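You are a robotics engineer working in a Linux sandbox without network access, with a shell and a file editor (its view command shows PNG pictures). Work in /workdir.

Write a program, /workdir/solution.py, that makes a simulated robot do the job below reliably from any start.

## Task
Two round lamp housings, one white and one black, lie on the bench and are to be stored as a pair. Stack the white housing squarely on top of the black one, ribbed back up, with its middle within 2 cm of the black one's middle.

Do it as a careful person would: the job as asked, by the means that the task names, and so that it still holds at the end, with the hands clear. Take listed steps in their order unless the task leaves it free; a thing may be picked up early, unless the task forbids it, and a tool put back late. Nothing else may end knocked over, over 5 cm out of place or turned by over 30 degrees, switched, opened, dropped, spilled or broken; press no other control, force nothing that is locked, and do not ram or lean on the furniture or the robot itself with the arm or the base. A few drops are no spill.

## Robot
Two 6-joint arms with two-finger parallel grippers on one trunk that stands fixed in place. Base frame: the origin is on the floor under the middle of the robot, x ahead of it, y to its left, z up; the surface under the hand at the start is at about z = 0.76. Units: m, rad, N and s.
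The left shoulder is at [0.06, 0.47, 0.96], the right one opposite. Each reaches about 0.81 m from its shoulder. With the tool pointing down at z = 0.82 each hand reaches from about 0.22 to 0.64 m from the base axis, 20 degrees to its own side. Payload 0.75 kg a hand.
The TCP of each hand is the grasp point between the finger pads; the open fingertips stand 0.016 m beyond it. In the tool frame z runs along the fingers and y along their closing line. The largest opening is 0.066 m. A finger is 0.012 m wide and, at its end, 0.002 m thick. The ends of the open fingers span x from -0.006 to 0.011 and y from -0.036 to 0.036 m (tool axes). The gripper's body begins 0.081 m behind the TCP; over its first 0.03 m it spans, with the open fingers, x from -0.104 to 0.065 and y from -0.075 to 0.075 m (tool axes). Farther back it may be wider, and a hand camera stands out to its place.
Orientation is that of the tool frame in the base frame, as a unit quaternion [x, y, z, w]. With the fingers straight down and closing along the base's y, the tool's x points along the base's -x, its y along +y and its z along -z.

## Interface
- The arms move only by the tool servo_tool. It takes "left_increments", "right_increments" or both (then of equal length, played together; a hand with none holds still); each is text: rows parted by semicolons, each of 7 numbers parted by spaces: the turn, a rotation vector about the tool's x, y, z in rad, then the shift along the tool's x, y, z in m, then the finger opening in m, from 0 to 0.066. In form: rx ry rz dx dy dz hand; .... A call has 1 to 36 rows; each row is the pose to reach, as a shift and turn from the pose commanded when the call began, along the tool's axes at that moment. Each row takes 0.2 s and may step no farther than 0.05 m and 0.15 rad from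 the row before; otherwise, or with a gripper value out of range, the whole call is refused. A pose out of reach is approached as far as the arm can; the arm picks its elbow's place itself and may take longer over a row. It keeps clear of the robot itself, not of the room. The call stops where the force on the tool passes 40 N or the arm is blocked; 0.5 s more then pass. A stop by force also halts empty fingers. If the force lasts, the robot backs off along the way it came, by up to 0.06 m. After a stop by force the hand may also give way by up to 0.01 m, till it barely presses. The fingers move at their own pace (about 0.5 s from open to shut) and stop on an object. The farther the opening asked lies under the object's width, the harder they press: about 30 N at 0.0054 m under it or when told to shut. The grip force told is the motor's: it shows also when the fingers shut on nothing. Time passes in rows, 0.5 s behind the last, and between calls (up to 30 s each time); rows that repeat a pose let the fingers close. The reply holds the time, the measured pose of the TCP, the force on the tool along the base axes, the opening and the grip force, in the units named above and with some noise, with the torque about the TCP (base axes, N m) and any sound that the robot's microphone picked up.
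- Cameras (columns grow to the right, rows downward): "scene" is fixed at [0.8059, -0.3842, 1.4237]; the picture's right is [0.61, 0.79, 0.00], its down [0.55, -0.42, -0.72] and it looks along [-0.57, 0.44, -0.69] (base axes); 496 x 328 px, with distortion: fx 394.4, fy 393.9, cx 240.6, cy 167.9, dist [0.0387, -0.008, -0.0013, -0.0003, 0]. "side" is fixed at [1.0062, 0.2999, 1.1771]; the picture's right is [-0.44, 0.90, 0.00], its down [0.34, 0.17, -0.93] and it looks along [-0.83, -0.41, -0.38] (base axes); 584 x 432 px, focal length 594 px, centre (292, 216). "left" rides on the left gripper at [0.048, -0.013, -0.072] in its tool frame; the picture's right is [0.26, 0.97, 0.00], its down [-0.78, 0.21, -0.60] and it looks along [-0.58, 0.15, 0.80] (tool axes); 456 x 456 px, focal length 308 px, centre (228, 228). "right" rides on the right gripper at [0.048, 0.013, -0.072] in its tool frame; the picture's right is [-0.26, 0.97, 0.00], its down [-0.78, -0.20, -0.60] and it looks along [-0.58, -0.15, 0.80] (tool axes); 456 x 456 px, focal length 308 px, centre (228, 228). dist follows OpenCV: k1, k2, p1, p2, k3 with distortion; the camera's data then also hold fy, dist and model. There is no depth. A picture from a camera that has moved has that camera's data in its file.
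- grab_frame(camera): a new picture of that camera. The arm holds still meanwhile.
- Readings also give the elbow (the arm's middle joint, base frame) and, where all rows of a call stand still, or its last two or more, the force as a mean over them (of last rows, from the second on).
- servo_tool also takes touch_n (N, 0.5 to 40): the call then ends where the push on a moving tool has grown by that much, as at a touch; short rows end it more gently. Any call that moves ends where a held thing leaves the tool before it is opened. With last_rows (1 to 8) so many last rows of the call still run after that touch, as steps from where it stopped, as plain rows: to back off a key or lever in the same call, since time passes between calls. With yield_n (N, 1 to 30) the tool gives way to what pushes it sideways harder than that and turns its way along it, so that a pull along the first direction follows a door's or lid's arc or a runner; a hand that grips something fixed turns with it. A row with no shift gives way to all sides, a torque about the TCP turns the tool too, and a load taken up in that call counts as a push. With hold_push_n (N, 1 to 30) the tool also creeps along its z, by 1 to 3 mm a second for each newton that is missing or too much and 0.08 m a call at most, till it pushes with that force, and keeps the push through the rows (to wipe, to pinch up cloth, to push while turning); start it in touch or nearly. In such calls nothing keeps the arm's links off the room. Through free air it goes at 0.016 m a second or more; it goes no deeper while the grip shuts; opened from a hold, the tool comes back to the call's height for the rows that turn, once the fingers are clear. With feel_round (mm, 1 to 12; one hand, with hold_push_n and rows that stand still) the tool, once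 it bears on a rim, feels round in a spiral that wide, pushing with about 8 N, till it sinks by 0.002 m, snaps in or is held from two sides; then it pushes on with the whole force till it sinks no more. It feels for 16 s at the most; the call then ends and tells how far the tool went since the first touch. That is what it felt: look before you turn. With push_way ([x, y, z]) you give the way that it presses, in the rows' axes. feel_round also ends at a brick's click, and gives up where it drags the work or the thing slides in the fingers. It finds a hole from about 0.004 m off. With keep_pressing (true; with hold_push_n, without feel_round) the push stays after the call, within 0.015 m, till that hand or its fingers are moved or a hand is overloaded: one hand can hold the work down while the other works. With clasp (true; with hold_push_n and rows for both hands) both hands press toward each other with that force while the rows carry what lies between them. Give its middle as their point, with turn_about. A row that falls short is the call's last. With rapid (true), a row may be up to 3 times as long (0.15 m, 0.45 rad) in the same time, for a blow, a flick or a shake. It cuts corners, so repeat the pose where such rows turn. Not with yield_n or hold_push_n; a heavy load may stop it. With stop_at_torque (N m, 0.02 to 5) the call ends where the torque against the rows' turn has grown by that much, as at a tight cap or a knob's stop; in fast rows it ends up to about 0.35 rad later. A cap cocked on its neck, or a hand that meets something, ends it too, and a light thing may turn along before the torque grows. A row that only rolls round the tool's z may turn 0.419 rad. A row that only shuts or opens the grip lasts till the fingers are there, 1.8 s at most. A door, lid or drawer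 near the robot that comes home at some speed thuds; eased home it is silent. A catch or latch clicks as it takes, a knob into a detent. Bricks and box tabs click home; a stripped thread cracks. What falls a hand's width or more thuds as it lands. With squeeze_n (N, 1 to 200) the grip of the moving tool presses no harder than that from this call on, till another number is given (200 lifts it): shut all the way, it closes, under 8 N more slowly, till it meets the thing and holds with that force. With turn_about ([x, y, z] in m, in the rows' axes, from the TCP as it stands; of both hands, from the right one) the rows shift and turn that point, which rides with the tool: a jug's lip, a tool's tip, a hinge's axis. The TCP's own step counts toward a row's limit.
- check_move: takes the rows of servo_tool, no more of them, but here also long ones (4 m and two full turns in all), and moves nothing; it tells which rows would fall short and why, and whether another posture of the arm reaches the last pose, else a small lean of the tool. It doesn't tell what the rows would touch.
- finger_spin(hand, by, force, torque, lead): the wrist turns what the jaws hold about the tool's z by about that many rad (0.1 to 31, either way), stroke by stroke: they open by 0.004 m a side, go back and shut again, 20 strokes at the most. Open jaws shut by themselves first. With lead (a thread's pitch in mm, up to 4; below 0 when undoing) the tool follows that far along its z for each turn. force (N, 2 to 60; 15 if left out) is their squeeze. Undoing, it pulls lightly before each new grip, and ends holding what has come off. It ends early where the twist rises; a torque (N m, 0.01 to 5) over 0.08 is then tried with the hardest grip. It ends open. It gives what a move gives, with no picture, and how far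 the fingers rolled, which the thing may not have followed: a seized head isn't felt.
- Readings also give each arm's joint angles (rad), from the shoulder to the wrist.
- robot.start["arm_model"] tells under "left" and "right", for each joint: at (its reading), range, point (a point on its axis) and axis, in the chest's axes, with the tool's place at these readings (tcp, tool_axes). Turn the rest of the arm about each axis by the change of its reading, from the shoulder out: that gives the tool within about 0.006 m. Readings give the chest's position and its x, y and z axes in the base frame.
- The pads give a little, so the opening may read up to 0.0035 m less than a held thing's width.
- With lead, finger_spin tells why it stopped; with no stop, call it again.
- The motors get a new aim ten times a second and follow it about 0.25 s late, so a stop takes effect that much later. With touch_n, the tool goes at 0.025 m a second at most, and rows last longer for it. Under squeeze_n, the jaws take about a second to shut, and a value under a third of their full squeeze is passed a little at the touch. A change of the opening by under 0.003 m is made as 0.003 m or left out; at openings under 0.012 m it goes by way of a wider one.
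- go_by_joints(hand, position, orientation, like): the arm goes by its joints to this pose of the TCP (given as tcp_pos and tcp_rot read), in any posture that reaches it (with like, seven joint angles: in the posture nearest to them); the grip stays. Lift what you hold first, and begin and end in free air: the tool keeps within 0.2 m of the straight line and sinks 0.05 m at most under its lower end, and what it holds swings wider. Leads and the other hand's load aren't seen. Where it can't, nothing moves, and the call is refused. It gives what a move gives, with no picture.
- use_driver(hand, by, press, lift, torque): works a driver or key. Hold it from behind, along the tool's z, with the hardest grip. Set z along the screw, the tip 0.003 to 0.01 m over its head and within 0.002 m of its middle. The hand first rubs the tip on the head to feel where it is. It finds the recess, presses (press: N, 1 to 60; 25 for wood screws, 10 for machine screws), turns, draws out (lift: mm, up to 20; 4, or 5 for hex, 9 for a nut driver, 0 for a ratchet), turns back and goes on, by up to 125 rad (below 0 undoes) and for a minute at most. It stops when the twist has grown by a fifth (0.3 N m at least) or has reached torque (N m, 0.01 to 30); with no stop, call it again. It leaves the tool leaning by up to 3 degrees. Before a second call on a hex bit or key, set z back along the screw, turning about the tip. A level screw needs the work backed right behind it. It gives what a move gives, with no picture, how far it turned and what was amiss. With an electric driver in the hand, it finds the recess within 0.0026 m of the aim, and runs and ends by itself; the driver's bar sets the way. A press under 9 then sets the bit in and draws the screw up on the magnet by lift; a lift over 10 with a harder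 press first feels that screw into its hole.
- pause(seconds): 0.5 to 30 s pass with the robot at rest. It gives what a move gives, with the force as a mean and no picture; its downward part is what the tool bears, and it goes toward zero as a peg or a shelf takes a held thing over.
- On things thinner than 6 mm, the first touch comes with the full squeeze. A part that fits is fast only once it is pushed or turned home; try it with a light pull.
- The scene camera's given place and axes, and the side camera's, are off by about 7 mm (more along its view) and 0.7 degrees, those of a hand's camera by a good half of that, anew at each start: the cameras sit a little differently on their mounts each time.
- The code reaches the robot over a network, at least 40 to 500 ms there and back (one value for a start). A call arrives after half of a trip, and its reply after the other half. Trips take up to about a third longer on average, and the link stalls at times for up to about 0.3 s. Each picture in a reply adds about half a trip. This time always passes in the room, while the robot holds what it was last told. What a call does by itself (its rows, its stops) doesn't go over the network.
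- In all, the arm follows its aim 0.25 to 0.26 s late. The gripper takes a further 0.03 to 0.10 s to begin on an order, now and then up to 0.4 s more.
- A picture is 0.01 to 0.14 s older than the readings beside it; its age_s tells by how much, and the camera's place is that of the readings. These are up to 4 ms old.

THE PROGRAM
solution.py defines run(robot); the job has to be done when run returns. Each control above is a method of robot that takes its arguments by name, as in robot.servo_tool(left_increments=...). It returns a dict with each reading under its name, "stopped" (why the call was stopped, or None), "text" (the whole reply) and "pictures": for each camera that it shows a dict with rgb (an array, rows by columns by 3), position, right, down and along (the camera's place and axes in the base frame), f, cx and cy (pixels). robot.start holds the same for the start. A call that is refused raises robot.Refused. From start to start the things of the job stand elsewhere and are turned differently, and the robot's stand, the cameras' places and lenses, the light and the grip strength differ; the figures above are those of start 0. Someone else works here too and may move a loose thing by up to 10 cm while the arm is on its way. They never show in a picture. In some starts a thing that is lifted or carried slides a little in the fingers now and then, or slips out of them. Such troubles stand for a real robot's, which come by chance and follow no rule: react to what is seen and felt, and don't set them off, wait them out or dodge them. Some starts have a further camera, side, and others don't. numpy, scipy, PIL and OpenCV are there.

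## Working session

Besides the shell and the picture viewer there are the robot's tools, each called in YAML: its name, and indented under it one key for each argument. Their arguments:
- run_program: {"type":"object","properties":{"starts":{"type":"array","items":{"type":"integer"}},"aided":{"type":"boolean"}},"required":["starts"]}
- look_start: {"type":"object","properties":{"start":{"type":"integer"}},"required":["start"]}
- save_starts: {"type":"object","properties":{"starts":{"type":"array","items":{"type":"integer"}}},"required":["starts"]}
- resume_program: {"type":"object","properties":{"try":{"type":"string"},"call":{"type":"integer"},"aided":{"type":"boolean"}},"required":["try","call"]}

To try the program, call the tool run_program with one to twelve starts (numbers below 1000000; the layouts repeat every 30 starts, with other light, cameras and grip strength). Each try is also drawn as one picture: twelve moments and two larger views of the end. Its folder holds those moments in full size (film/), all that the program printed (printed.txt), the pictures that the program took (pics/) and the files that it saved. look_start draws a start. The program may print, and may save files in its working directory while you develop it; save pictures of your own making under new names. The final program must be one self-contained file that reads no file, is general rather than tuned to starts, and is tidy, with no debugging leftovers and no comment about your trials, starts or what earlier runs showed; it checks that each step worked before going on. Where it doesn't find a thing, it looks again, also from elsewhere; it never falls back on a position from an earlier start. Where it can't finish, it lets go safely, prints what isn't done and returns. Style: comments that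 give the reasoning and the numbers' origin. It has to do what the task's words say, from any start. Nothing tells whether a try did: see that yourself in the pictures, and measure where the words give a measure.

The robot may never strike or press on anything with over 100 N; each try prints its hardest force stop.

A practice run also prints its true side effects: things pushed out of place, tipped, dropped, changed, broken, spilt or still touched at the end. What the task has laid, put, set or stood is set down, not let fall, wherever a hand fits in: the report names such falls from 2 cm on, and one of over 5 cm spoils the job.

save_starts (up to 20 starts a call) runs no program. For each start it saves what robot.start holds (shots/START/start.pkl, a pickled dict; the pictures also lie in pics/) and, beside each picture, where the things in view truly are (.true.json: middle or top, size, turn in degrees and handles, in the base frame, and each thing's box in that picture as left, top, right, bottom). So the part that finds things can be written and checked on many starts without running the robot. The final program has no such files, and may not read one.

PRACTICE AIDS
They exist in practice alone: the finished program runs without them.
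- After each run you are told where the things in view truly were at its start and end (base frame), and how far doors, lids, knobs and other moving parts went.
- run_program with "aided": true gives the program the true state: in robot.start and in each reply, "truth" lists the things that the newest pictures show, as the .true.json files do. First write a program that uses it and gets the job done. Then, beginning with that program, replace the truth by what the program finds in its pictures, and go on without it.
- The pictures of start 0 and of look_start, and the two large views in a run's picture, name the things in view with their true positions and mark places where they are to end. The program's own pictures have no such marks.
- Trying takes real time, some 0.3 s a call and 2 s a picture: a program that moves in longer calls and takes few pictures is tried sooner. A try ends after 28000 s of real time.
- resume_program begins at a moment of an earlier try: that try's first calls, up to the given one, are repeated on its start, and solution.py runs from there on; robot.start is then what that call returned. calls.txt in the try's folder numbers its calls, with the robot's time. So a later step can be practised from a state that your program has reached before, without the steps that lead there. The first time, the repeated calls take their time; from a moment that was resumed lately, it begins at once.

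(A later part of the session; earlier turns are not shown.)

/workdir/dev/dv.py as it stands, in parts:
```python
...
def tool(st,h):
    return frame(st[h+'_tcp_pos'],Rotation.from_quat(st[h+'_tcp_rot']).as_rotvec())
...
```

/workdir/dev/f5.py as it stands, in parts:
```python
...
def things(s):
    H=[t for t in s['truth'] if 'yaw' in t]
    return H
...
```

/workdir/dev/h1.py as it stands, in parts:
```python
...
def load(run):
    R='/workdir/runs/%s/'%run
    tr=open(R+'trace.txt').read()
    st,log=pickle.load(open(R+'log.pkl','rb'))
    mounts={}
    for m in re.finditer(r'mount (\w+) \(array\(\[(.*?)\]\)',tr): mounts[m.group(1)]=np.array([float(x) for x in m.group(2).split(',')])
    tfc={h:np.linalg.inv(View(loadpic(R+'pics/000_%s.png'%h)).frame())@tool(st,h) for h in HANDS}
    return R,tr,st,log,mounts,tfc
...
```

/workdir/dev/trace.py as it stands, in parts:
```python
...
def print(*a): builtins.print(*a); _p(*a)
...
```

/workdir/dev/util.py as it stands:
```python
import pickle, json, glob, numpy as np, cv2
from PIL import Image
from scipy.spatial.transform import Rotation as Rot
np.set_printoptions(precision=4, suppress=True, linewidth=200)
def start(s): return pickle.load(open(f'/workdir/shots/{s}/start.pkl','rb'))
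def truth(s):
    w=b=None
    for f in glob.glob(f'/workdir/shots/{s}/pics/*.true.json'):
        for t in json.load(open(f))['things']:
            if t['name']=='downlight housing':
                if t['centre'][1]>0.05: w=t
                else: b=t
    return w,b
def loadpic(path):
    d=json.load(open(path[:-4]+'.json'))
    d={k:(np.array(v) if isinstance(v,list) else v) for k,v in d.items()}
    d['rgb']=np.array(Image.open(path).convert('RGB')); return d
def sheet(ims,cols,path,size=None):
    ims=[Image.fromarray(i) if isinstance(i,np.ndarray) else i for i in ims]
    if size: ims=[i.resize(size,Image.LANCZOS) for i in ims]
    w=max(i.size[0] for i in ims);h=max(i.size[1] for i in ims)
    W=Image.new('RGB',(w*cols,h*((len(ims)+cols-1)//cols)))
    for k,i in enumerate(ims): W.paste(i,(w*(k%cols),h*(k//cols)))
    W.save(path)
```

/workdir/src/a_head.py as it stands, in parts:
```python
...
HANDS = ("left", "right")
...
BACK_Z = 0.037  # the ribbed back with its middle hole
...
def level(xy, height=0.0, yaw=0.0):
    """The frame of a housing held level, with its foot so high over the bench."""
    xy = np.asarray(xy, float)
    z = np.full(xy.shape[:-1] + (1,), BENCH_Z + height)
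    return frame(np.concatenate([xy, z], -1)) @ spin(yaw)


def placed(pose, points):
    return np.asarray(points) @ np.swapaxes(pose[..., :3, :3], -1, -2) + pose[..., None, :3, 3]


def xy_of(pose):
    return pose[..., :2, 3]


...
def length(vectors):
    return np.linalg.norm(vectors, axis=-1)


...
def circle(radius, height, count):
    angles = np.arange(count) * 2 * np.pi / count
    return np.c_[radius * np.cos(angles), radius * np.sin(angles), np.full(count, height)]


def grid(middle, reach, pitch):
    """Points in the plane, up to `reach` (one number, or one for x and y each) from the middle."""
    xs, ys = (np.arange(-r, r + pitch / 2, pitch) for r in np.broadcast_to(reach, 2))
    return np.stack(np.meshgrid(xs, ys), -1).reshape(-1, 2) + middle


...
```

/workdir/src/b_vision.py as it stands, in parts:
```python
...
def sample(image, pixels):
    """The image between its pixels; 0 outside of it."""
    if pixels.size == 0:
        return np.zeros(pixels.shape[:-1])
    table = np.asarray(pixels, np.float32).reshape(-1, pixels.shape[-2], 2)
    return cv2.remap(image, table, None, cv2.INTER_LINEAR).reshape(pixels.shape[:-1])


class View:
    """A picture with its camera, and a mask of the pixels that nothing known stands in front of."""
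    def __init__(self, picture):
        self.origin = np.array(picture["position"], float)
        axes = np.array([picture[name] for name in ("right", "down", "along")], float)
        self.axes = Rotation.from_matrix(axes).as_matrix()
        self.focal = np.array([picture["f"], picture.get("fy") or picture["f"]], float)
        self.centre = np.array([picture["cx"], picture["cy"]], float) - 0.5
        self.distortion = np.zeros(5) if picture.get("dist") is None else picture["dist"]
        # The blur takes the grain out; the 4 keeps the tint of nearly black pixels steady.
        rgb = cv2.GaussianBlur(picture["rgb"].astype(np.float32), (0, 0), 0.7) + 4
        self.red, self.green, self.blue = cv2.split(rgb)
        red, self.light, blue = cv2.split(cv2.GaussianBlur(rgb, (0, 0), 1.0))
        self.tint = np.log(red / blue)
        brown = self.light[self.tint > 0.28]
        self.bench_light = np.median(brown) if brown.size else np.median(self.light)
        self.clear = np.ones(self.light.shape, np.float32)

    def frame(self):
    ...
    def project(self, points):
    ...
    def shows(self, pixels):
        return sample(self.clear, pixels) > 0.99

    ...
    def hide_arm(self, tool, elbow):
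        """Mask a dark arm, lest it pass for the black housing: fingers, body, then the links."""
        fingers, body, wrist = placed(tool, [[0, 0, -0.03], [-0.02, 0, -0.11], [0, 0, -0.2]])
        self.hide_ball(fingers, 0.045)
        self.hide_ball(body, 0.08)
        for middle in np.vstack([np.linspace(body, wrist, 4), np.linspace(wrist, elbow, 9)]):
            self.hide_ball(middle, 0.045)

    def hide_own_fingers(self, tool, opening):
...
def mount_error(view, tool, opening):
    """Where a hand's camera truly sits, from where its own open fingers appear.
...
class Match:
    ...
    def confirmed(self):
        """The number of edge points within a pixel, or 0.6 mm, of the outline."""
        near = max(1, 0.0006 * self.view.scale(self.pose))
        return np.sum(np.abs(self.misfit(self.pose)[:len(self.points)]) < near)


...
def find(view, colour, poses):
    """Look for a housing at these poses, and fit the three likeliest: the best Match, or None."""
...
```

save_starts:
  starts: [1019,1020,1021,1022,1023,1024,1025,1026,1027,1028,1029,1030,1031,1032,1033,1034,1035,1036,1037,1038]

```text
shots/1019: start.pkl, pics/000_scene.true.json, pics/000_right.true.json, pics/000_left.true.json, pics/000_side.true.json
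shots/1020: start.pkl, pics/000_scene.true.json, pics/000_right.true.json, pics/000_left.true.json, pics/000_side.true.json
shots/1021: start.pkl, pics/000_scene.true.json, pics/000_right.true.json, pics/000_left.true.json, pics/000_side.true.json
shots/1022: start.pkl, pics/000_scene.true.json, pics/000_right.true.json, pics/000_left.true.json, pics/000_side.true.json
shots/1023: start.pkl, pics/000_scene.true.json, pics/000_right.true.json, pics/000_left.true.json, pics/000_side.true.json
shots/1024: start.pkl, pics/000_scene.true.json, pics/000_right.true.json, pics/000_left.true.json, pics/000_side.true.json
shots/1025: start.pkl, pics/000_scene.true.json, pics/000_right.true.json, pics/000_left.true.json, pics/000_side.true.json
shots/1026: start.pkl, pics/000_scene.true.json, pics/000_right.true.json, pics/000_left.true.json, pics/000_side.true.json
shots/1027: start.pkl, pics/000_scene.true.json, pics/000_right.true.json, pics/000_left.true.json, pics/000_side.true.json
shots/1028: start.pkl, pics/000_scene.true.json, pics/000_right.true.json, pics/000_left.true.json, pics/000_side.true.json
shots/1029: start.pkl, pics/000_scene.true.json, pics/000_right.true.json, pics/000_left.true.json, pics/000_side.true.json
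shots/1030: start.pkl, pics/000_scene.true.json, pics/000_right.true.json, pics/000_left.true.json, pics/000_side.true.json
shots/1031: start.pkl, pics/000_scene.true.json, pics/000_right.true.json, pics/000_left.true.json, pics/000_side.true.json
shots/1032: start.pkl, pics/000_scene.true.json, pics/000_right.true.json, pics/000_left.true.json, pics/000_side.true.json
shots/1033: start.pkl, pics/000_scene.true.json, pics/000_right.true.json, pics/000_left.true.json, pics/000_side.true.json
shots/1034: start.pkl, pics/000_scene.true.json, pics/000_right.true.json, pics/000_left.true.json, pics/000_side.true.json
shots/1035: start.pkl, pics/000_scene.true.json, pics/000_right.true.json, pics/000_left.true.json, pics/000_side.true.json
shots/1036: start.pkl, pics/000_scene.true.json, pics/000_right.true.json, pics/000_left.true.json, pics/000_side.true.json
shots/1037: start.pkl, pics/000_scene.true.json, pics/000_right.true.json, pics/000_left.true.json, pics/000_side.true.json
shots/1038: start.pkl, pics/000_scene.true.json, pics/000_right.true.json, pics/000_left.true.json, pics/000_side.true.json
```

save_starts:
  starts: [1039,1040,1041,1042,1043,1044,1045,1046,1047,1048,1049,1050,1051,1052,1053,1054,1055,1056,1057,1058]

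```text
shots/1039: start.pkl, pics/000_scene.true.json, pics/000_right.true.json, pics/000_left.true.json, pics/000_side.true.json
shots/1040: start.pkl, pics/000_scene.true.json, pics/000_right.true.json, pics/000_left.true.json, pics/000_side.true.json
shots/1041: start.pkl, pics/000_scene.true.json, pics/000_right.true.json, pics/000_left.true.json, pics/000_side.true.json
shots/1042: start.pkl, pics/000_scene.true.json, pics/000_right.true.json, pics/000_left.true.json, pics/000_side.true.json
shots/1043: start.pkl, pics/000_scene.true.json, pics/000_right.true.json, pics/000_left.true.json, pics/000_side.true.json
shots/1044: start.pkl, pics/000_scene.true.json, pics/000_right.true.json, pics/000_left.true.json, pics/000_side.true.json
shots/1045: start.pkl, pics/000_scene.true.json, pics/000_right.true.json, pics/000_left.true.json, pics/000_side.true.json
shots/1046: start.pkl, pics/000_scene.true.json, pics/000_right.true.json, pics/000_left.true.json, pics/000_side.true.json
shots/1047: start.pkl, pics/000_scene.true.json, pics/000_right.true.json, pics/000_left.true.json, pics/000_side.true.json
shots/1048: start.pkl, pics/000_scene.true.json, pics/000_right.true.json, pics/000_left.true.json, pics/000_side.true.json
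shots/1049: start.pkl, pics/000_scene.true.json, pics/000_right.true.json, pics/000_left.true.json, pics/000_side.true.json
shots/1050: start.pkl, pics/000_scene.true.json, pics/000_right.true.json, pics/000_left.true.json, pics/000_side.true.json
shots/1051: start.pkl, pics/000_scene.true.json, pics/000_right.true.json, pics/000_left.true.json, pics/000_side.true.json
shots/1052: start.pkl, pics/000_scene.true.json, pics/000_right.true.json, pics/000_left.true.json, pics/000_side.true.json
shots/1053: start.pkl, pics/000_scene.true.json, pics/000_right.true.json, pics/000_left.true.json, pics/000_side.true.json
shots/1054: start.pkl, pics/000_scene.true.json, pics/000_right.true.json, pics/000_left.true.json, pics/000_side.true.json
shots/1055: start.pkl, pics/000_scene.true.json, pics/000_right.true.json, pics/000_left.true.json, pics/000_side.true.json
shots/1056: start.pkl, pics/000_scene.true.json, pics/000_right.true.json, pics/000_left.true.json, pics/000_side.true.json
shots/1057: start.pkl, pics/000_scene.true.json, pics/000_right.true.json, pics/000_left.true.json, pics/000_side.true.json
shots/1058: start.pkl, pics/000_scene.true.json, pics/000_right.true.json, pics/000_left.true.json, pics/000_side.true.json
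```

save_starts:
  starts: [1059,1060,1061,1062,1063,1064,1065,1066,1067,1068,1069,1070,1071,1072,1073,1074,1075,1076,1077,1078]

```text
shots/1059: start.pkl, pics/000_scene.true.json, pics/000_right.true.json, pics/000_left.true.json, pics/000_side.true.json
shots/1060: start.pkl, pics/000_scene.true.json, pics/000_right.true.json, pics/000_left.true.json, pics/000_side.true.json
shots/1061: start.pkl, pics/000_scene.true.json, pics/000_right.true.json, pics/000_left.true.json, pics/000_side.true.json
shots/1062: start.pkl, pics/000_scene.true.json, pics/000_right.true.json, pics/000_left.true.json, pics/000_side.true.json
shots/1063: start.pkl, pics/000_scene.true.json, pics/000_right.true.json, pics/000_left.true.json, pics/000_side.true.json
shots/1064: start.pkl, pics/000_scene.true.json, pics/000_right.true.json, pics/000_left.true.json, pics/000_side.true.json
shots/1065: start.pkl, pics/000_scene.true.json, pics/000_right.true.json, pics/000_left.true.json, pics/000_side.true.json
shots/1066: start.pkl, pics/000_scene.true.json, pics/000_right.true.json, pics/000_left.true.json, pics/000_side.true.json
shots/1067: start.pkl, pics/000_scene.true.json, pics/000_right.true.json, pics/000_left.true.json, pics/000_side.true.json
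shots/1068: start.pkl, pics/000_scene.true.json, pics/000_right.true.json, pics/000_left.true.json, pics/000_side.true.json
shots/1069: start.pkl, pics/000_scene.true.json, pics/000_right.true.json, pics/000_left.true.json, pics/000_side.true.json
shots/1070: start.pkl, pics/000_scene.true.json, pics/000_right.true.json, pics/000_left.true.json, pics/000_side.true.json
shots/1071: start.pkl, pics/000_scene.true.json, pics/000_right.true.json, pics/000_left.true.json, pics/000_side.true.json
shots/1072: start.pkl, pics/000_scene.true.json, pics/000_right.true.json, pics/000_left.true.json, pics/000_side.true.json
shots/1073: start.pkl, pics/000_scene.true.json, pics/000_right.true.json, pics/000_left.true.json, pics/000_side.true.json
shots/1074: start.pkl, pics/000_scene.true.json, pics/000_right.true.json, pics/000_left.true.json, pics/000_side.true.json
shots/1075: start.pkl, pics/000_scene.true.json, pics/000_right.true.json, pics/000_left.true.json, pics/000_side.true.json
shots/1076: start.pkl, pics/000_scene.true.json, pics/000_right.true.json, pics/000_left.true.json, pics/000_side.true.json
shots/1077: start.pkl, pics/000_scene.true.json, pics/000_right.true.json, pics/000_left.true.json, pics/000_side.true.json
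shots/1078: start.pkl, pics/000_scene.true.json, pics/000_right.true.json, pics/000_left.true.json, pics/000_side.true.json
```

save_starts:
  starts: [1079,1080,1081,1082,1083,1084,1085,1086,1087,1088,1089,1090,1091,1092,1093,1094,1095,1096,1097,1098]

```text
shots/1079: start.pkl, pics/000_scene.true.json, pics/000_right.true.json, pics/000_left.true.json, pics/000_side.true.json
shots/1080: start.pkl, pics/000_scene.true.json, pics/000_right.true.json, pics/000_left.true.json, pics/000_side.true.json
shots/1081: start.pkl, pics/000_scene.true.json, pics/000_right.true.json, pics/000_left.true.json, pics/000_side.true.json
shots/1082: start.pkl, pics/000_scene.true.json, pics/000_right.true.json, pics/000_left.true.json, pics/000_side.true.json
shots/1083: start.pkl, pics/000_scene.true.json, pics/000_right.true.json, pics/000_left.true.json, pics/000_side.true.json
shots/1084: start.pkl, pics/000_scene.true.json, pics/000_right.true.json, pics/000_left.true.json, pics/000_side.true.json
shots/1085: start.pkl, pics/000_scene.true.json, pics/000_right.true.json, pics/000_left.true.json, pics/000_side.true.json
shots/1086: start.pkl, pics/000_scene.true.json, pics/000_right.true.json, pics/000_left.true.json, pics/000_side.true.json
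shots/1087: start.pkl, pics/000_scene.true.json, pics/000_right.true.json, pics/000_left.true.json, pics/000_side.true.json
shots/1088: start.pkl, pics/000_scene.true.json, pics/000_right.true.json, pics/000_left.true.json, pics/000_side.true.json
shots/1089: start.pkl, pics/000_scene.true.json, pics/000_right.true.json, pics/000_left.true.json, pics/000_side.true.json
shots/1090: start.pkl, pics/000_scene.true.json, pics/000_right.true.json, pics/000_left.true.json, pics/000_side.true.json
shots/1091: start.pkl, pics/000_scene.true.json, pics/000_right.true.json, pics/000_left.true.json, pics/000_side.true.json
shots/1092: start.pkl, pics/000_scene.true.json, pics/000_right.true.json, pics/000_left.true.json, pics/000_side.true.json
shots/1093: start.pkl, pics/000_scene.true.json, pics/000_right.true.json, pics/000_left.true.json, pics/000_side.true.json
shots/1094: start.pkl, pics/000_scene.true.json, pics/000_right.true.json, pics/000_left.true.json, pics/000_side.true.json
shots/1095: start.pkl, pics/000_scene.true.json, pics/000_right.true.json, pics/000_left.true.json, pics/000_side.true.json
shots/1096: start.pkl, pics/000_scene.true.json, pics/000_right.true.json, pics/000_left.true.json, pics/000_side.true.json
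shots/1097: start.pkl, pics/000_scene.true.json, pics/000_right.true.json, pics/000_left.true.json, pics/000_side.true.json
shots/1098: start.pkl, pics/000_scene.true.json, pics/000_right.true.json, pics/000_left.true.json, pics/000_side.true.json
```

```bash
cd /workdir; cat dev/dv.py; nproc
```

```text
from util import *
import sys,time
exec(open('/workdir/src/a_head.py').read()+open('/workdir/src/b_vision.py').read())
def tool(st,h):
    return frame(st[h+'_tcp_pos'],Rotation.from_quat(st[h+'_tcp_rot']).as_rotvec())
def camT(p):
    T=np.eye(4); T[:3,:3]=Rotation.from_matrix(np.array([p['right'],p['down'],p['along']]).T).as_matrix(); T[:3,3]=p['position']; return T
def drawv(v,rgb,poses):
    im=rgb.copy().astype(np.float32); im[v.clear<1]=im[v.clear<1]*0.6+[0,0,70]; im=im.clip(0,255).astype(np.uint8)
    for p,c in poses:
        if p is None: continue
        for q in v.project(placed(p,outline(v,p)[0])): cv2.circle(im,tuple(int(round(x*16)) for x in q),16,c,-1,cv2.LINE_AA,4)
    return im
def lean_of(p): return np.degrees([-p[1,2],p[0,2]]).round(1)
2
```

```bash
cd /workdir/dev && cat util.py | head -40; cat > c1.py <<'EOF'
from dv import *
import os,json
rows=[]
for d in sorted(os.listdir('/workdir/shots'),key=int):
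    st=pickle.load(open('/workdir/shots/%s/start.pkl'%d,'rb'))
    H=None
    for cam in st['pictures']:
        T=json.load(open('/workdir/shots/%s/pics/000_%s.true.json'%(d,cam)))['things']
        h=[t for t in T if t['name']=='downlight housing']
        if len(h)==2: H=sorted(h,key=lambda t:-t['centre'][1])
    if H is None: print('no',d); continue
    w,b=[np.array(t['centre'][:2]) for t in H]
    for cam,pic in st['pictures'].items():
        v=View(pic); rgb=cv2.GaussianBlur(pic['rgb'].astype(np.float32),(0,0),1.2)
        if cam in HANDS: v.hide_own_fingers(tool(st,cam),0.066)
        for h in HANDS:
            if h!=cam: v.hide_arm(tool(st,h),st[h+'_elbow'])
        def col(P):
            px=v.project(P); ok=v.shows(px)
            if ok.mean()<0.5: return np.full(3,np.nan)
            return np.array([np.median(sample(np.ascontiguousarray(rgb[...,i]),px)[ok]) for i in range(3)])
        disc=np.vstack([circle(r,BACK_Z,24) for r in (0.01,0.02,0.03)])
        ring=np.vstack([circle(r,0,24) for r in (0.15,0.17)])
        rows.append((int(d),cam,col(placed(level(w),disc)),col(placed(level(b),disc)),col(placed(level(b),ring))))
pickle.dump(rows,open('c1.pkl','wb'))
np.set_printoptions(precision=2,suppress=True,linewidth=200)
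def tint(c): return np.log((c[0]+4)/(c[2]+4))
def mag(c): return np.log((c[1]+4)/np.sqrt((c[0]+4)*(c[2]+4)))
for cam in ('left','right','scene','side'):
    R=[r for r in rows if r[1]==cam]; print(cam,len(R))
    for name,f in (('tint white',lambda r:tint(r[2])),('tint black',lambda r:tint(r[3])),('tint bench',lambda r:tint(r[4])),('bench-black',lambda r:tint(r[4])-tint(r[3])),('bench-white',lambda r:tint(r[4])-tint(r[2])),('green white',lambda r:mag(r[2])),('L white',lambda r:r[2][1]),('L black',lambda r:r[3][1]),('L bench',lambda r:r[4][1]),('w/bench',lambda r:r[2][1]/r[4][1]),('b/bench',lambda r:r[3][1]/r[4][1])):
        x=np.array([f(r) for r in R]); x=x[np.isfinite(x)]
        if len(x): print('  %-12s n=%3d'%(name,len(x)),np.percentile(x,[0,2,10,50,90,98,100]))
print([(r[0],r[1],round(tint(r[2]),2),round(tint(r[3]),2),round(tint(r[4]),2)) for r in rows if np.nanmax(np.abs([tint(r[2]),tint(r[3]),0]))>0.15])
EOF
python3 c1.py 2>&1 | sed 's/np.float32//g; s/np.float64//g'
```

```text
import pickle, json, glob, numpy as np, cv2
from PIL import Image
from scipy.spatial.transform import Rotation as Rot
np.set_printoptions(precision=4, suppress=True, linewidth=200)
def start(s): return pickle.load(open(f'/workdir/shots/{s}/start.pkl','rb'))
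def truth(s):
    w=b=None
    for f in glob.glob(f'/workdir/shots/{s}/pics/*.true.json'):
        for t in json.load(open(f))['things']:
            if t['name']=='downlight housing':
                if t['centre'][1]>0.05: w=t
                else: b=t
    return w,b
def loadpic(path):
    d=json.load(open(path[:-4]+'.json'))
    d={k:(np.array(v) if isinstance(v,list) else v) for k,v in d.items()}
    d['rgb']=np.array(Image.open(path).convert('RGB')); return d
def sheet(ims,cols,path,size=None):
    ims=[Image.fromarray(i) if isinstance(i,np.ndarray) else i for i in ims]
    if size: ims=[i.resize(size,Image.LANCZOS) for i in ims]
    w=max(i.size[0] for i in ims);h=max(i.size[1] for i in ims)
    W=Image.new('RGB',(w*cols,h*((len(ims)+cols-1)//cols)))
    for k,i in enumerate(ims): W.paste(i,(w*(k%cols),h*(k//cols)))
    W.save(path)
left 130
  tint white   n=119 [-0.14 -0.09 -0.07 -0.02  0.03  0.07  0.35]
  green white  n=119 [-0.08 -0.06 -0.04 -0.03 -0.01 -0.01  0.  ]
  L white      n=119 [145.57 159.35 170.89 192.87 216.98 228.32 232.07]
right 130
  tint black   n=125 [-0.21 -0.09 -0.05  0.    0.05  0.07  0.09]
  tint bench   n=118 [0.17 0.32 0.35 0.41 0.47 0.49 0.51]
  bench-black  n=116 [0.37 0.38 0.39 0.41 0.43 0.44 0.46]
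  L black      n=125 [ 53.89  56.44  66.34  77.8   94.8  109.48 111.16]
  L bench      n=118 [ 72.11  73.06  77.86  88.97 102.47 112.07 120.96]
  b/bench      n=116 [0.66 0.69 0.74 0.88 0.96 1.01 1.04]
scene 130
  tint white   n=130 [-0.15 -0.09 -0.06 -0.02  0.03  0.06  0.06]
  tint black   n=130 [-0.18 -0.09 -0.05  0.    0.06  0.09  0.1 ]
  tint bench   n=130 [0.26 0.31 0.35 0.39 0.45 0.47 0.5 ]
  bench-black  n=130 [0.33 0.34 0.36 0.39 0.43 0.44 0.45]
  bench-white  n=130 [0.37 0.38 0.39 0.41 0.43 0.44 0.46]
  green white  n=130 [-0.04 -0.04 -0.03 -0.02 -0.01 -0.    0.01]
  L white      n=130 [129.95 155.58 171.5  194.97 222.79 236.46 251.58]
  L black      n=130 [ 43.48  47.62  54.55  73.63  95.93 112.09 122.27]
  L bench      n=130 [ 65.13  68.52  77.08  86.5   98.47 106.2  116.73]
  w/bench      n=130 [1.59 1.97 2.07 2.26 2.47 2.55 2.6 ]
  b/bench      n=130 [0.57 0.6  0.67 0.85 1.1  1.14 1.17]
side 130
  tint white   n=130 [-0.16 -0.09 -0.06 -0.02  0.02  0.04  0.07]
  tint black   n=130 [-0.16 -0.09 -0.05 -0.01  0.03  0.07  0.11]
  tint bench   n=130 [0.25 0.29 0.34 0.39 0.44 0.46 0.47]
  bench-black  n=130 [0.31 0.35 0.36 0.4  0.43 0.45 0.46]
  bench-white  n=130 [0.31 0.36 0.38 0.41 0.44 0.45 0.46]
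  green white  n=130 [-0.06 -0.04 -0.03 -0.02 -0.01 -0.    0.01]
  L white      n=130 [144.36 151.52 159.77 180.91 205.39 227.62 254.02]
  L black      n=130 [ 44.69  48.34  50.66  60.35  72.99  94.2  123.8 ]
  L bench      n=130 [ 69.22  70.14  73.65  82.28  94.58 100.23 160.3 ]
  w/bench      n=130 [1.58 1.73 2.   2.21 2.39 2.48 2.6 ]
  b/bench      n=130 [0.49 0.6  0.64 0.73 0.83 0.98 1.06]
[(341, 'left', (0.35), (nan), (nan)), (1017, 'side', (-0.16), (-0.16), (0.25)), (1029, 'right', (nan), (-0.21), (0.17)), (1079, 'scene', (-0.15), (-0.18), (0.26))]
```

```bash
cd /workdir/dev && cat > c2.py <<'EOF'
from dv import *
import os
rows={(r[0],r[1]):r for r in pickle.load(open('c1.pkl','rb'))}
S=[]
for d in sorted(os.listdir('/workdir/shots'),key=int):
    st=start(d)
    for cam,pic in st['pictures'].items():
        g=pic['rgb'].astype(np.float32).mean(2)
        hp=g-cv2.GaussianBlur(g,(0,0),1.5); noise=np.median(np.abs(hp))*1.48
        g1=cv2.GaussianBlur(g,(0,0),0.6); g2=cv2.GaussianBlur(g,(0,0),2.0)
        G=lambda a:np.hypot(cv2.Sobel(a,cv2.CV_32F,1,0),cv2.Sobel(a,cv2.CV_32F,0,1))
        sharp=np.percentile(G(g1),99.5)/np.percentile(G(g2),99.5)
        S.append((int(d),cam,np.median(g),noise,sharp,(g>250).mean(),np.percentile(g,3)))
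ims=[]
for cam in ('left','right','scene','side'):
    R=[s for s in S if s[1]==cam]; A=np.array([s[2:] for s in R])
    print(cam)
    for i,n in enumerate(('median','noise','sharp','clipped','dark')):
        o=np.argsort(A[:,i]); print('  %-8s'%n,np.percentile(A[:,i],[0,2,10,50,90,98,100]).round(2),[R[k][0] for k in o[:2]],[R[k][0] for k in o[-2:]])
    for i,k in ((0,0),(0,-1),(1,-1),(2,0)):
        s=R[np.argsort(A[:,i])[k]][0]; im=cv2.resize(start(s)['pictures'][cam]['rgb'],(380,300),interpolation=cv2.INTER_AREA); cv2.putText(im,'%d %s'%(s,cam),(4,16),0,0.5,(255,255,0)); ims.append(im)
sheet(ims,4,'tmp.png')
EOF
python3 c2.py
```

```text
left
  median   [ 68.    75.35  81.3   92.33 103.33 110.51 114.33] [1057, 1028] [1044, 1040]
  noise    [1.01 1.07 1.24 1.75 2.62 2.82 3.08] [12, 13] [1002, 1051]
  sharp    [1.64 1.71 1.78 2.01 2.27 2.39 2.47] [1073, 24] [1090, 1024]
  clipped  [0.   0.   0.   0.   0.   0.01 0.02] [0, 3] [1039, 1008]
  dark     [12.33 14.05 16.33 19.33 23.7  26.84 28.67] [1028, 1022] [1077, 1071]
right
  median   [ 65.67  70.44  73.63  85.    98.7  110.17 119.67] [1003, 1085] [11, 17]
  noise    [1.11 1.19 1.34 1.9  2.55 2.81 3.06] [1011, 1050] [1039, 1060]
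  sharp    [1.61 1.74 1.85 2.07 2.33 2.47 2.51] [26, 1034] [1020, 1088]
  clipped  [0. 0. 0. 0. 0. 0. 0.] [1, 3] [1096, 1066]
  dark     [15.   16.39 18.3  22.   27.   31.37 33.  ] [8, 1054] [11, 17]
scene
  median   [ 62.33  65.19  74.57  84.17  97.   107.03 110.67] [1020, 28] [0, 1022]
  noise    [1.4  1.7  1.93 2.37 3.1  3.36 3.48] [1045, 1003] [1010, 1090]
  sharp    [1.82 1.85 1.91 2.05 2.17 2.31 2.35] [1075, 1027] [1096, 1036]
  clipped  [0.   0.   0.   0.   0.   0.01 0.01] [2, 7] [1022, 1036]
  dark     [10.33 13.67 15.33 18.67 23.   26.47 28.  ] [1065, 15] [1087, 0]
side
  median   [ 68.33  70.53  76.6   84.17  93.37 105.17 165.33] [1005, 1029] [1083, 1077]
  noise    [1.25 1.36 1.5  2.12 2.86 3.21 3.53] [1002, 19] [7, 1083]
  sharp    [1.87 1.93 2.04 2.24 2.49 2.57 2.57] [1, 1037] [1058, 1039]
  clipped  [0.   0.   0.   0.   0.01 0.04 0.15] [10, 1000] [20, 1077]
  dark     [10.33 11.39 13.67 17.67 22.7  26.12 37.33] [1023, 3] [1014, 1077]
```

View /workdir/dev/tmp.png

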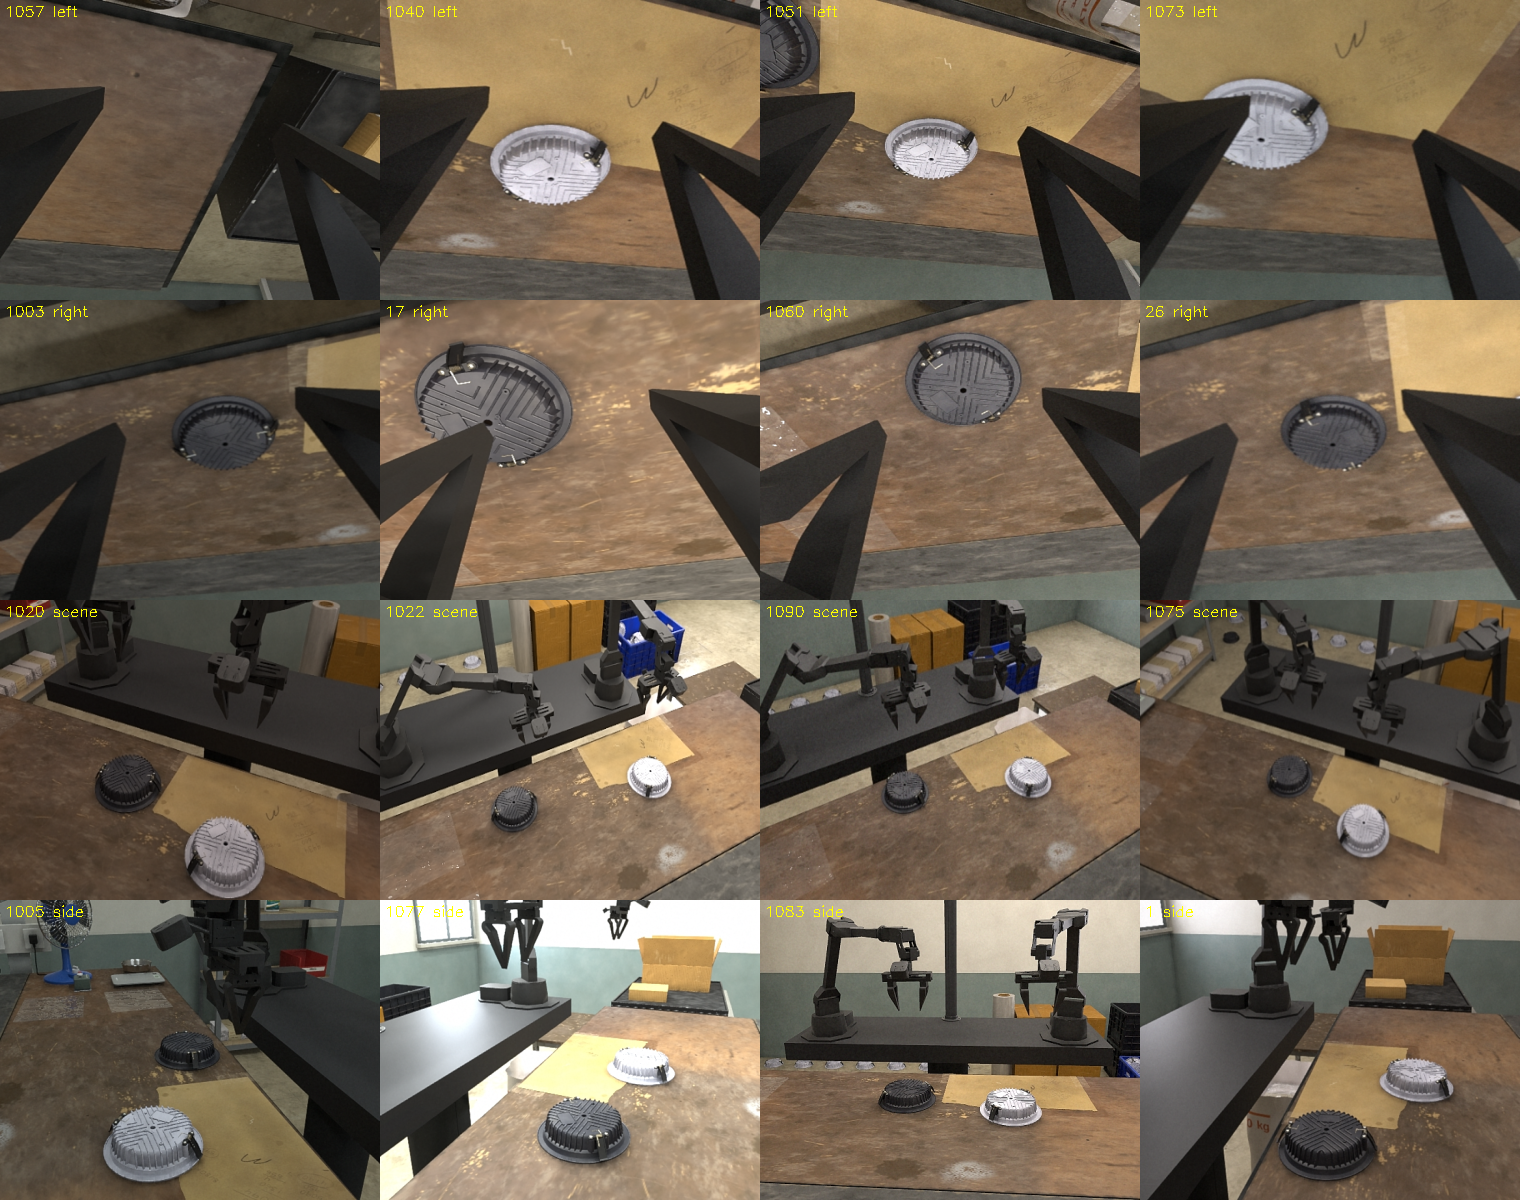

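```bash
cd /workdir && python3 - <<'EOF'
def sub(path, pairs):
    s=open(path).read()
    for a,b in pairs:
        assert s.count(a)==1,(path,s.count(a),a)
        s=s.replace(a,b)
    open(path,'w').write(s)
sub('src/b_vision.py',[
('''        # The blur takes the grain out; the 4 keeps the tint of nearly black pixels steady.
        rgb = cv2.GaussianBlur(picture["rgb"].astype(np.float32), (0, 0), 0.7) + 4
        self.red, self.green, self.blue = cv2.split(rgb)
''','''        self.rgb = cv2.GaussianBlur(picture["rgb"].astype(np.float32), (0, 0), 0.7)  # less grain
        self.clear = np.ones(self.rgb.shape[:2], np.float32)
        self.balance(0.0)

    def balance(self, cast):
        """Take out a colour cast, which is the tint that the camera gives to colourless things."""
        # The 4 keeps the tint of nearly black pixels steady.
        rgb = self.rgb * np.exp([-cast / 2, 0, cast / 2], dtype=np.float32) + 4
        self.red, self.green, self.blue = cv2.split(rgb)
'''),
('''        self.clear = np.ones(self.light.shape, np.float32)
''',''),
])
EOF
cd dev; cat > c3.py <<'EOF'
from dv import *
import os
from multiprocessing import Pool
cv2.setNumThreads(1)
BENCH = grid((0.5, 0.0), (0.32, 0.65), 0.01)
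def one(d):
    st=start(d); w,b=truth(d); out=[]
    for cam,pic in st['pictures'].items():
        v=View(pic)
        if cam in HANDS:
            sh,q=mount_error(v,tool(st,cam),0.066); v.origin+=tool(st,cam)[:3,:3]@sh
            v.hide_own_fingers(tool(st,cam),0.066)
        for h in HANDS:
            if h!=cam: v.hide_arm(tool(st,h),st[h+'_elbow'])
        for g in (0,0.2,-0.2,0.4,-0.4):
            v.balance(g)
            for col,t in (('white',w),('black',b)):
                t0=time.process_time(); m=find(v,col,level(BENCH)); t0=time.process_time()-t0
                if m is None: continue
                err=min(length(xy_of(m.pose)-x['centre'][:2]) for x in (w,b))
                px=v.project(placed(m.pose,np.vstack([circle(r,BACK_Z,24) for r in (0.02,0.04)]))); ok=v.shows(px)
                out.append((int(d),cam,g,col,err,m.confirmed(),m.shown,m.doubt,g+np.median(sample(v.tint,px)[ok]) if ok.any() else np.nan,t0))
    return out
if __name__=='__main__':
    R=sum(Pool(2).map(one,sorted(os.listdir('/workdir/shots'),key=int)),[])
    pickle.dump(R,open('c3.pkl','wb'))
    print('false',[(r[:4],round(r[4],2),r[5],r[6],round(r[7],3),round(r[8],2)) for r in R if r[4]>0.06])
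    for cam in ('left','right','scene','side'):
        for g in (0,0.2,-0.2,0.4,-0.4):
            best={}
            for r in R:
                if r[1]==cam and r[2]==g and r[4]<0.06: best[r[0]]=max(best.get(r[0],0),r[5])
            if best: print(cam,g,len(best),np.percentile(list(best.values()),[0,2,10,50,100]))
    print('time',np.mean([r[9] for r in R]))
EOF
OMP_NUM_THREADS=1 OPENBLAS_NUM_THREADS=1 timeout 570 python3 c3.py 2>&1 | sed 's/np.float32//g; s/np.float64//g; s/np.int64//g'
```

```text
false [((3, 'side', -0.4, 'black'), (0.26), (81), (122), (0.015), (-1.01)), ((11, 'side', 0.4, 'white'), (0.22), (52), (103), (0.011), (0.28)), ((13, 'side', -0.2, 'black'), (0.12), (75), (119), (0.016), (-1.15)), ((13, 'side', -0.4, 'black'), (0.09), (78), (120), (0.024), (-1.15)), ((20, 'side', -0.4, 'black'), (0.11), (81), (116), (0.021), (-1.26)), ((21, 'side', 0.2, 'black'), (0.37), (76), (119), (0.011), (0.24)), ((27, 'side', -0.4, 'black'), (0.21), (88), (137), (0.012), (-0.71)), ((341, 'scene', 0.4, 'white'), (0.07), (86), (161), (0.019), (0.01)), ((1005, 'side', 0.2, 'black'), (0.38), (77), (115), (0.008), (0.24)), ((1012, 'side', 0.4, 'white'), (0.13), (70), (112), (0.009), (0.15)), ((1018, 'side', 0.2, 'black'), (0.35), (73), (119), (0.024), (0.26)), ((1025, 'side', 0.2, 'black'), (0.38), (81), (116), (0.009), (0.25)), ((1028, 'side', -0.2, 'black'), (0.21), (62), (117), (0.024), (-1.54)), ((1046, 'side', 0.4, 'white'), (0.11), (76), (136), (0.014), (0.27)), ((1047, 'side', -0.4, 'black'), (0.4), (73), (118), (0.02), (-1.35)), ((1053, 'side', -0.2, 'black'), (0.33), (81), (136), (0.023), (-0.91)), ((1054, 'side', -0.4, 'black'), (0.23), (90), (136), (0.024), (-0.75)), ((1057, 'left', 0, 'black'), (0.57), (31), (56), (0.021), nan), ((1063, 'side', -0.4, 'black'),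 (0.26), (76), (117), (0.008), (-1.53)), ((1064, 'side', 0.2, 'black'), (0.36), (79), (123), (0.018), (0.3)), ((1073, 'side', -0.2, 'black'), (0.18), (78), (136), (0.021), (-0.86)), ((1076, 'side', -0.2, 'black'), (0.26), (68), (119), (0.016), (-0.83)), ((1076, 'side', -0.4, 'black'), (0.26), (65), (119), (0.018), (-0.8)), ((1078, 'scene', 0.2, 'white'), (0.15), (76), (131), (0.008), (-0.03)), ((1084, 'side', -0.4, 'black'), (0.32), (86), (137), (0.022), (-0.72)), ((1087, 'side', -0.2, 'black'), (0.2), (67), (120), (0.015), (-0.81))]
left 0 118 [ 44.    64.46 101.   126.   146.  ]
left 0.2 119 [ 46.    63.48  97.   123.   145.  ]
left -0.2 80 [ 46.    66.76  93.7  123.   143.  ]
left 0.4 86 [ 42.   49.5  68.  104.5 138. ]
right 0 130 [ 25.    53.06  70.8  129.5  151.  ]
right 0.2 103 [ 41.    51.12  67.4  110.   150.  ]
right -0.2 61 [ 44.   46.4  64.  110.  153. ]
right -0.4 1 [38. 38. 38. 38. 38.]
scene 0 130 [132. 135. 140. 159. 181.]
scene 0.2 130 [ 53.    99.96 133.8  149.5  172.  ]
scene -0.2 89 [ 93.   102.36 127.6  152.   171.  ]
scene 0.4 57 [ 65.    73.24  83.2   97.   160.  ]
side 0 130 [ 94.   104.54 115.   123.   144.  ]
side 0.2 130 [ 68.    77.32  99.   117.   145.  ]
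side -0.2 98 [ 69.    81.94  91.7  116.   134.  ]
side 0.4 66 [ 49.   57.4  67.5  90.5 115. ]
time 0.2031658574966916
```

```bash
cd /workdir/dev; python3 - <<'EOF' 2>&1 | sed 's/np.float32//g; s/np.float64//g; s/np.int64//g'
import pickle,numpy as np
np.set_printoptions(precision=2,suppress=True)
R=pickle.load(open('c3.pkl','rb'))
print('false ratio max',sorted(round(r[5]/r[6],2) for r in R if r[4]>0.06)[-5:])
for cam in ('left','right','scene','side'):
    for col in ('white','black'):
        T=[r for r in R if r[1]==cam and r[2]==0 and r[3]==col and r[4]<0.06]
        if T: print(cam,col,len(T),'ratio',np.percentile([r[5]/r[6] for r in T],[0,2,10,50]),'cast',np.nanpercentile([r[8] for r in T],[0,2,50,98,100]),'nan',sum(np.isnan(r[8]) for r in T))
# white vs black estimate, and estimate at off guesses
D={}
for r in R:
    if r[4]<0.06: D[r[:4]]=r
d=[D[k][8]-D[k[:3]+('black',)][8] for k in D if k[2]==0 and k[3]=='white' and k[:3]+('black',) in D]
print('white-black',np.nanpercentile(d,[0,2,50,98,100]))
for g in (0.2,-0.2,0.4):
    d=[D[k][8]-D[k[:2]+(0,k[3])][8] for k in D if k[2]==g and k[:2]+(0,k[3]) in D and D[k][5]>0.75*D[k][6]]
    print(g,len(d),np.nanpercentile(d,[0,2,50,98,100]))
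print([(r[:4],r[5],r[6],round(r[8],2)) for r in R if (r[0],r[1]) in ((341,'left'),(1029,'right'),(1077,'side'))])
EOF
```

```text
false ratio max [(0.66), (0.66), (0.67), (0.7), (0.7)]
left white 118 ratio [0.84 0.85 0.87 0.93] cast [-0.14 -0.1  -0.02  0.06  0.11] nan 0
left black 42 ratio [0.88 0.89 0.9  0.94] cast [-0.1  -0.09 -0.02  0.04  0.06] nan 0
right black 130 ratio [0.54 0.84 0.89 0.93] cast [-0.21 -0.08  0.    0.07  0.1 ] nan 0
scene white 129 ratio [0.77 0.78 0.87 0.96] cast [-0.15 -0.09 -0.02  0.06  0.06] nan 0
scene black 130 ratio [0.82 0.88 0.92 0.98] cast [-0.17 -0.09  0.    0.09  0.1 ] nan 0
side white 130 ratio [0.74 0.76 0.84 0.96] cast [-0.16 -0.1  -0.02  0.04  0.07] nan 0
side black 130 ratio [0.66 0.76 0.83 0.98] cast [-0.16 -0.08 -0.01  0.07  0.09] nan 0
white-black [-0.06 -0.04 -0.01  0.01  0.07]
0.2 615 [-0.02  0.    0.    0.01  0.02]
-0.2 403 [-0.02 -0.01 -0.   -0.   -0.  ]
0.4 103 [0.01 0.01 0.01 0.01 0.01]
[((341, 'left', 0.2, 'white'), (130), (138), (0.36)), ((341, 'left', 0.4, 'white'), (130), (138), (0.37)), ((1029, 'right', 0, 'black'), (25), (46), (-0.21)), ((1029, 'right', -0.2, 'black'), (44), (46), (-0.22)), ((1029, 'right', -0.4, 'black'), (38), (46), (-0.23)), ((1077, 'side', 0, 'white'), (118), (121), (-0.0)), ((1077, 'side', 0, 'black'), (116), (120), (-0.07)), ((1077, 'side', 0.2, 'white'), (71), (121), (0.0)), ((1077, 'side', -0.2, 'white'), (118), (121), (-0.0)), ((1077, 'side', -0.2, 'black'), (119), (120), (-0.08))]
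```

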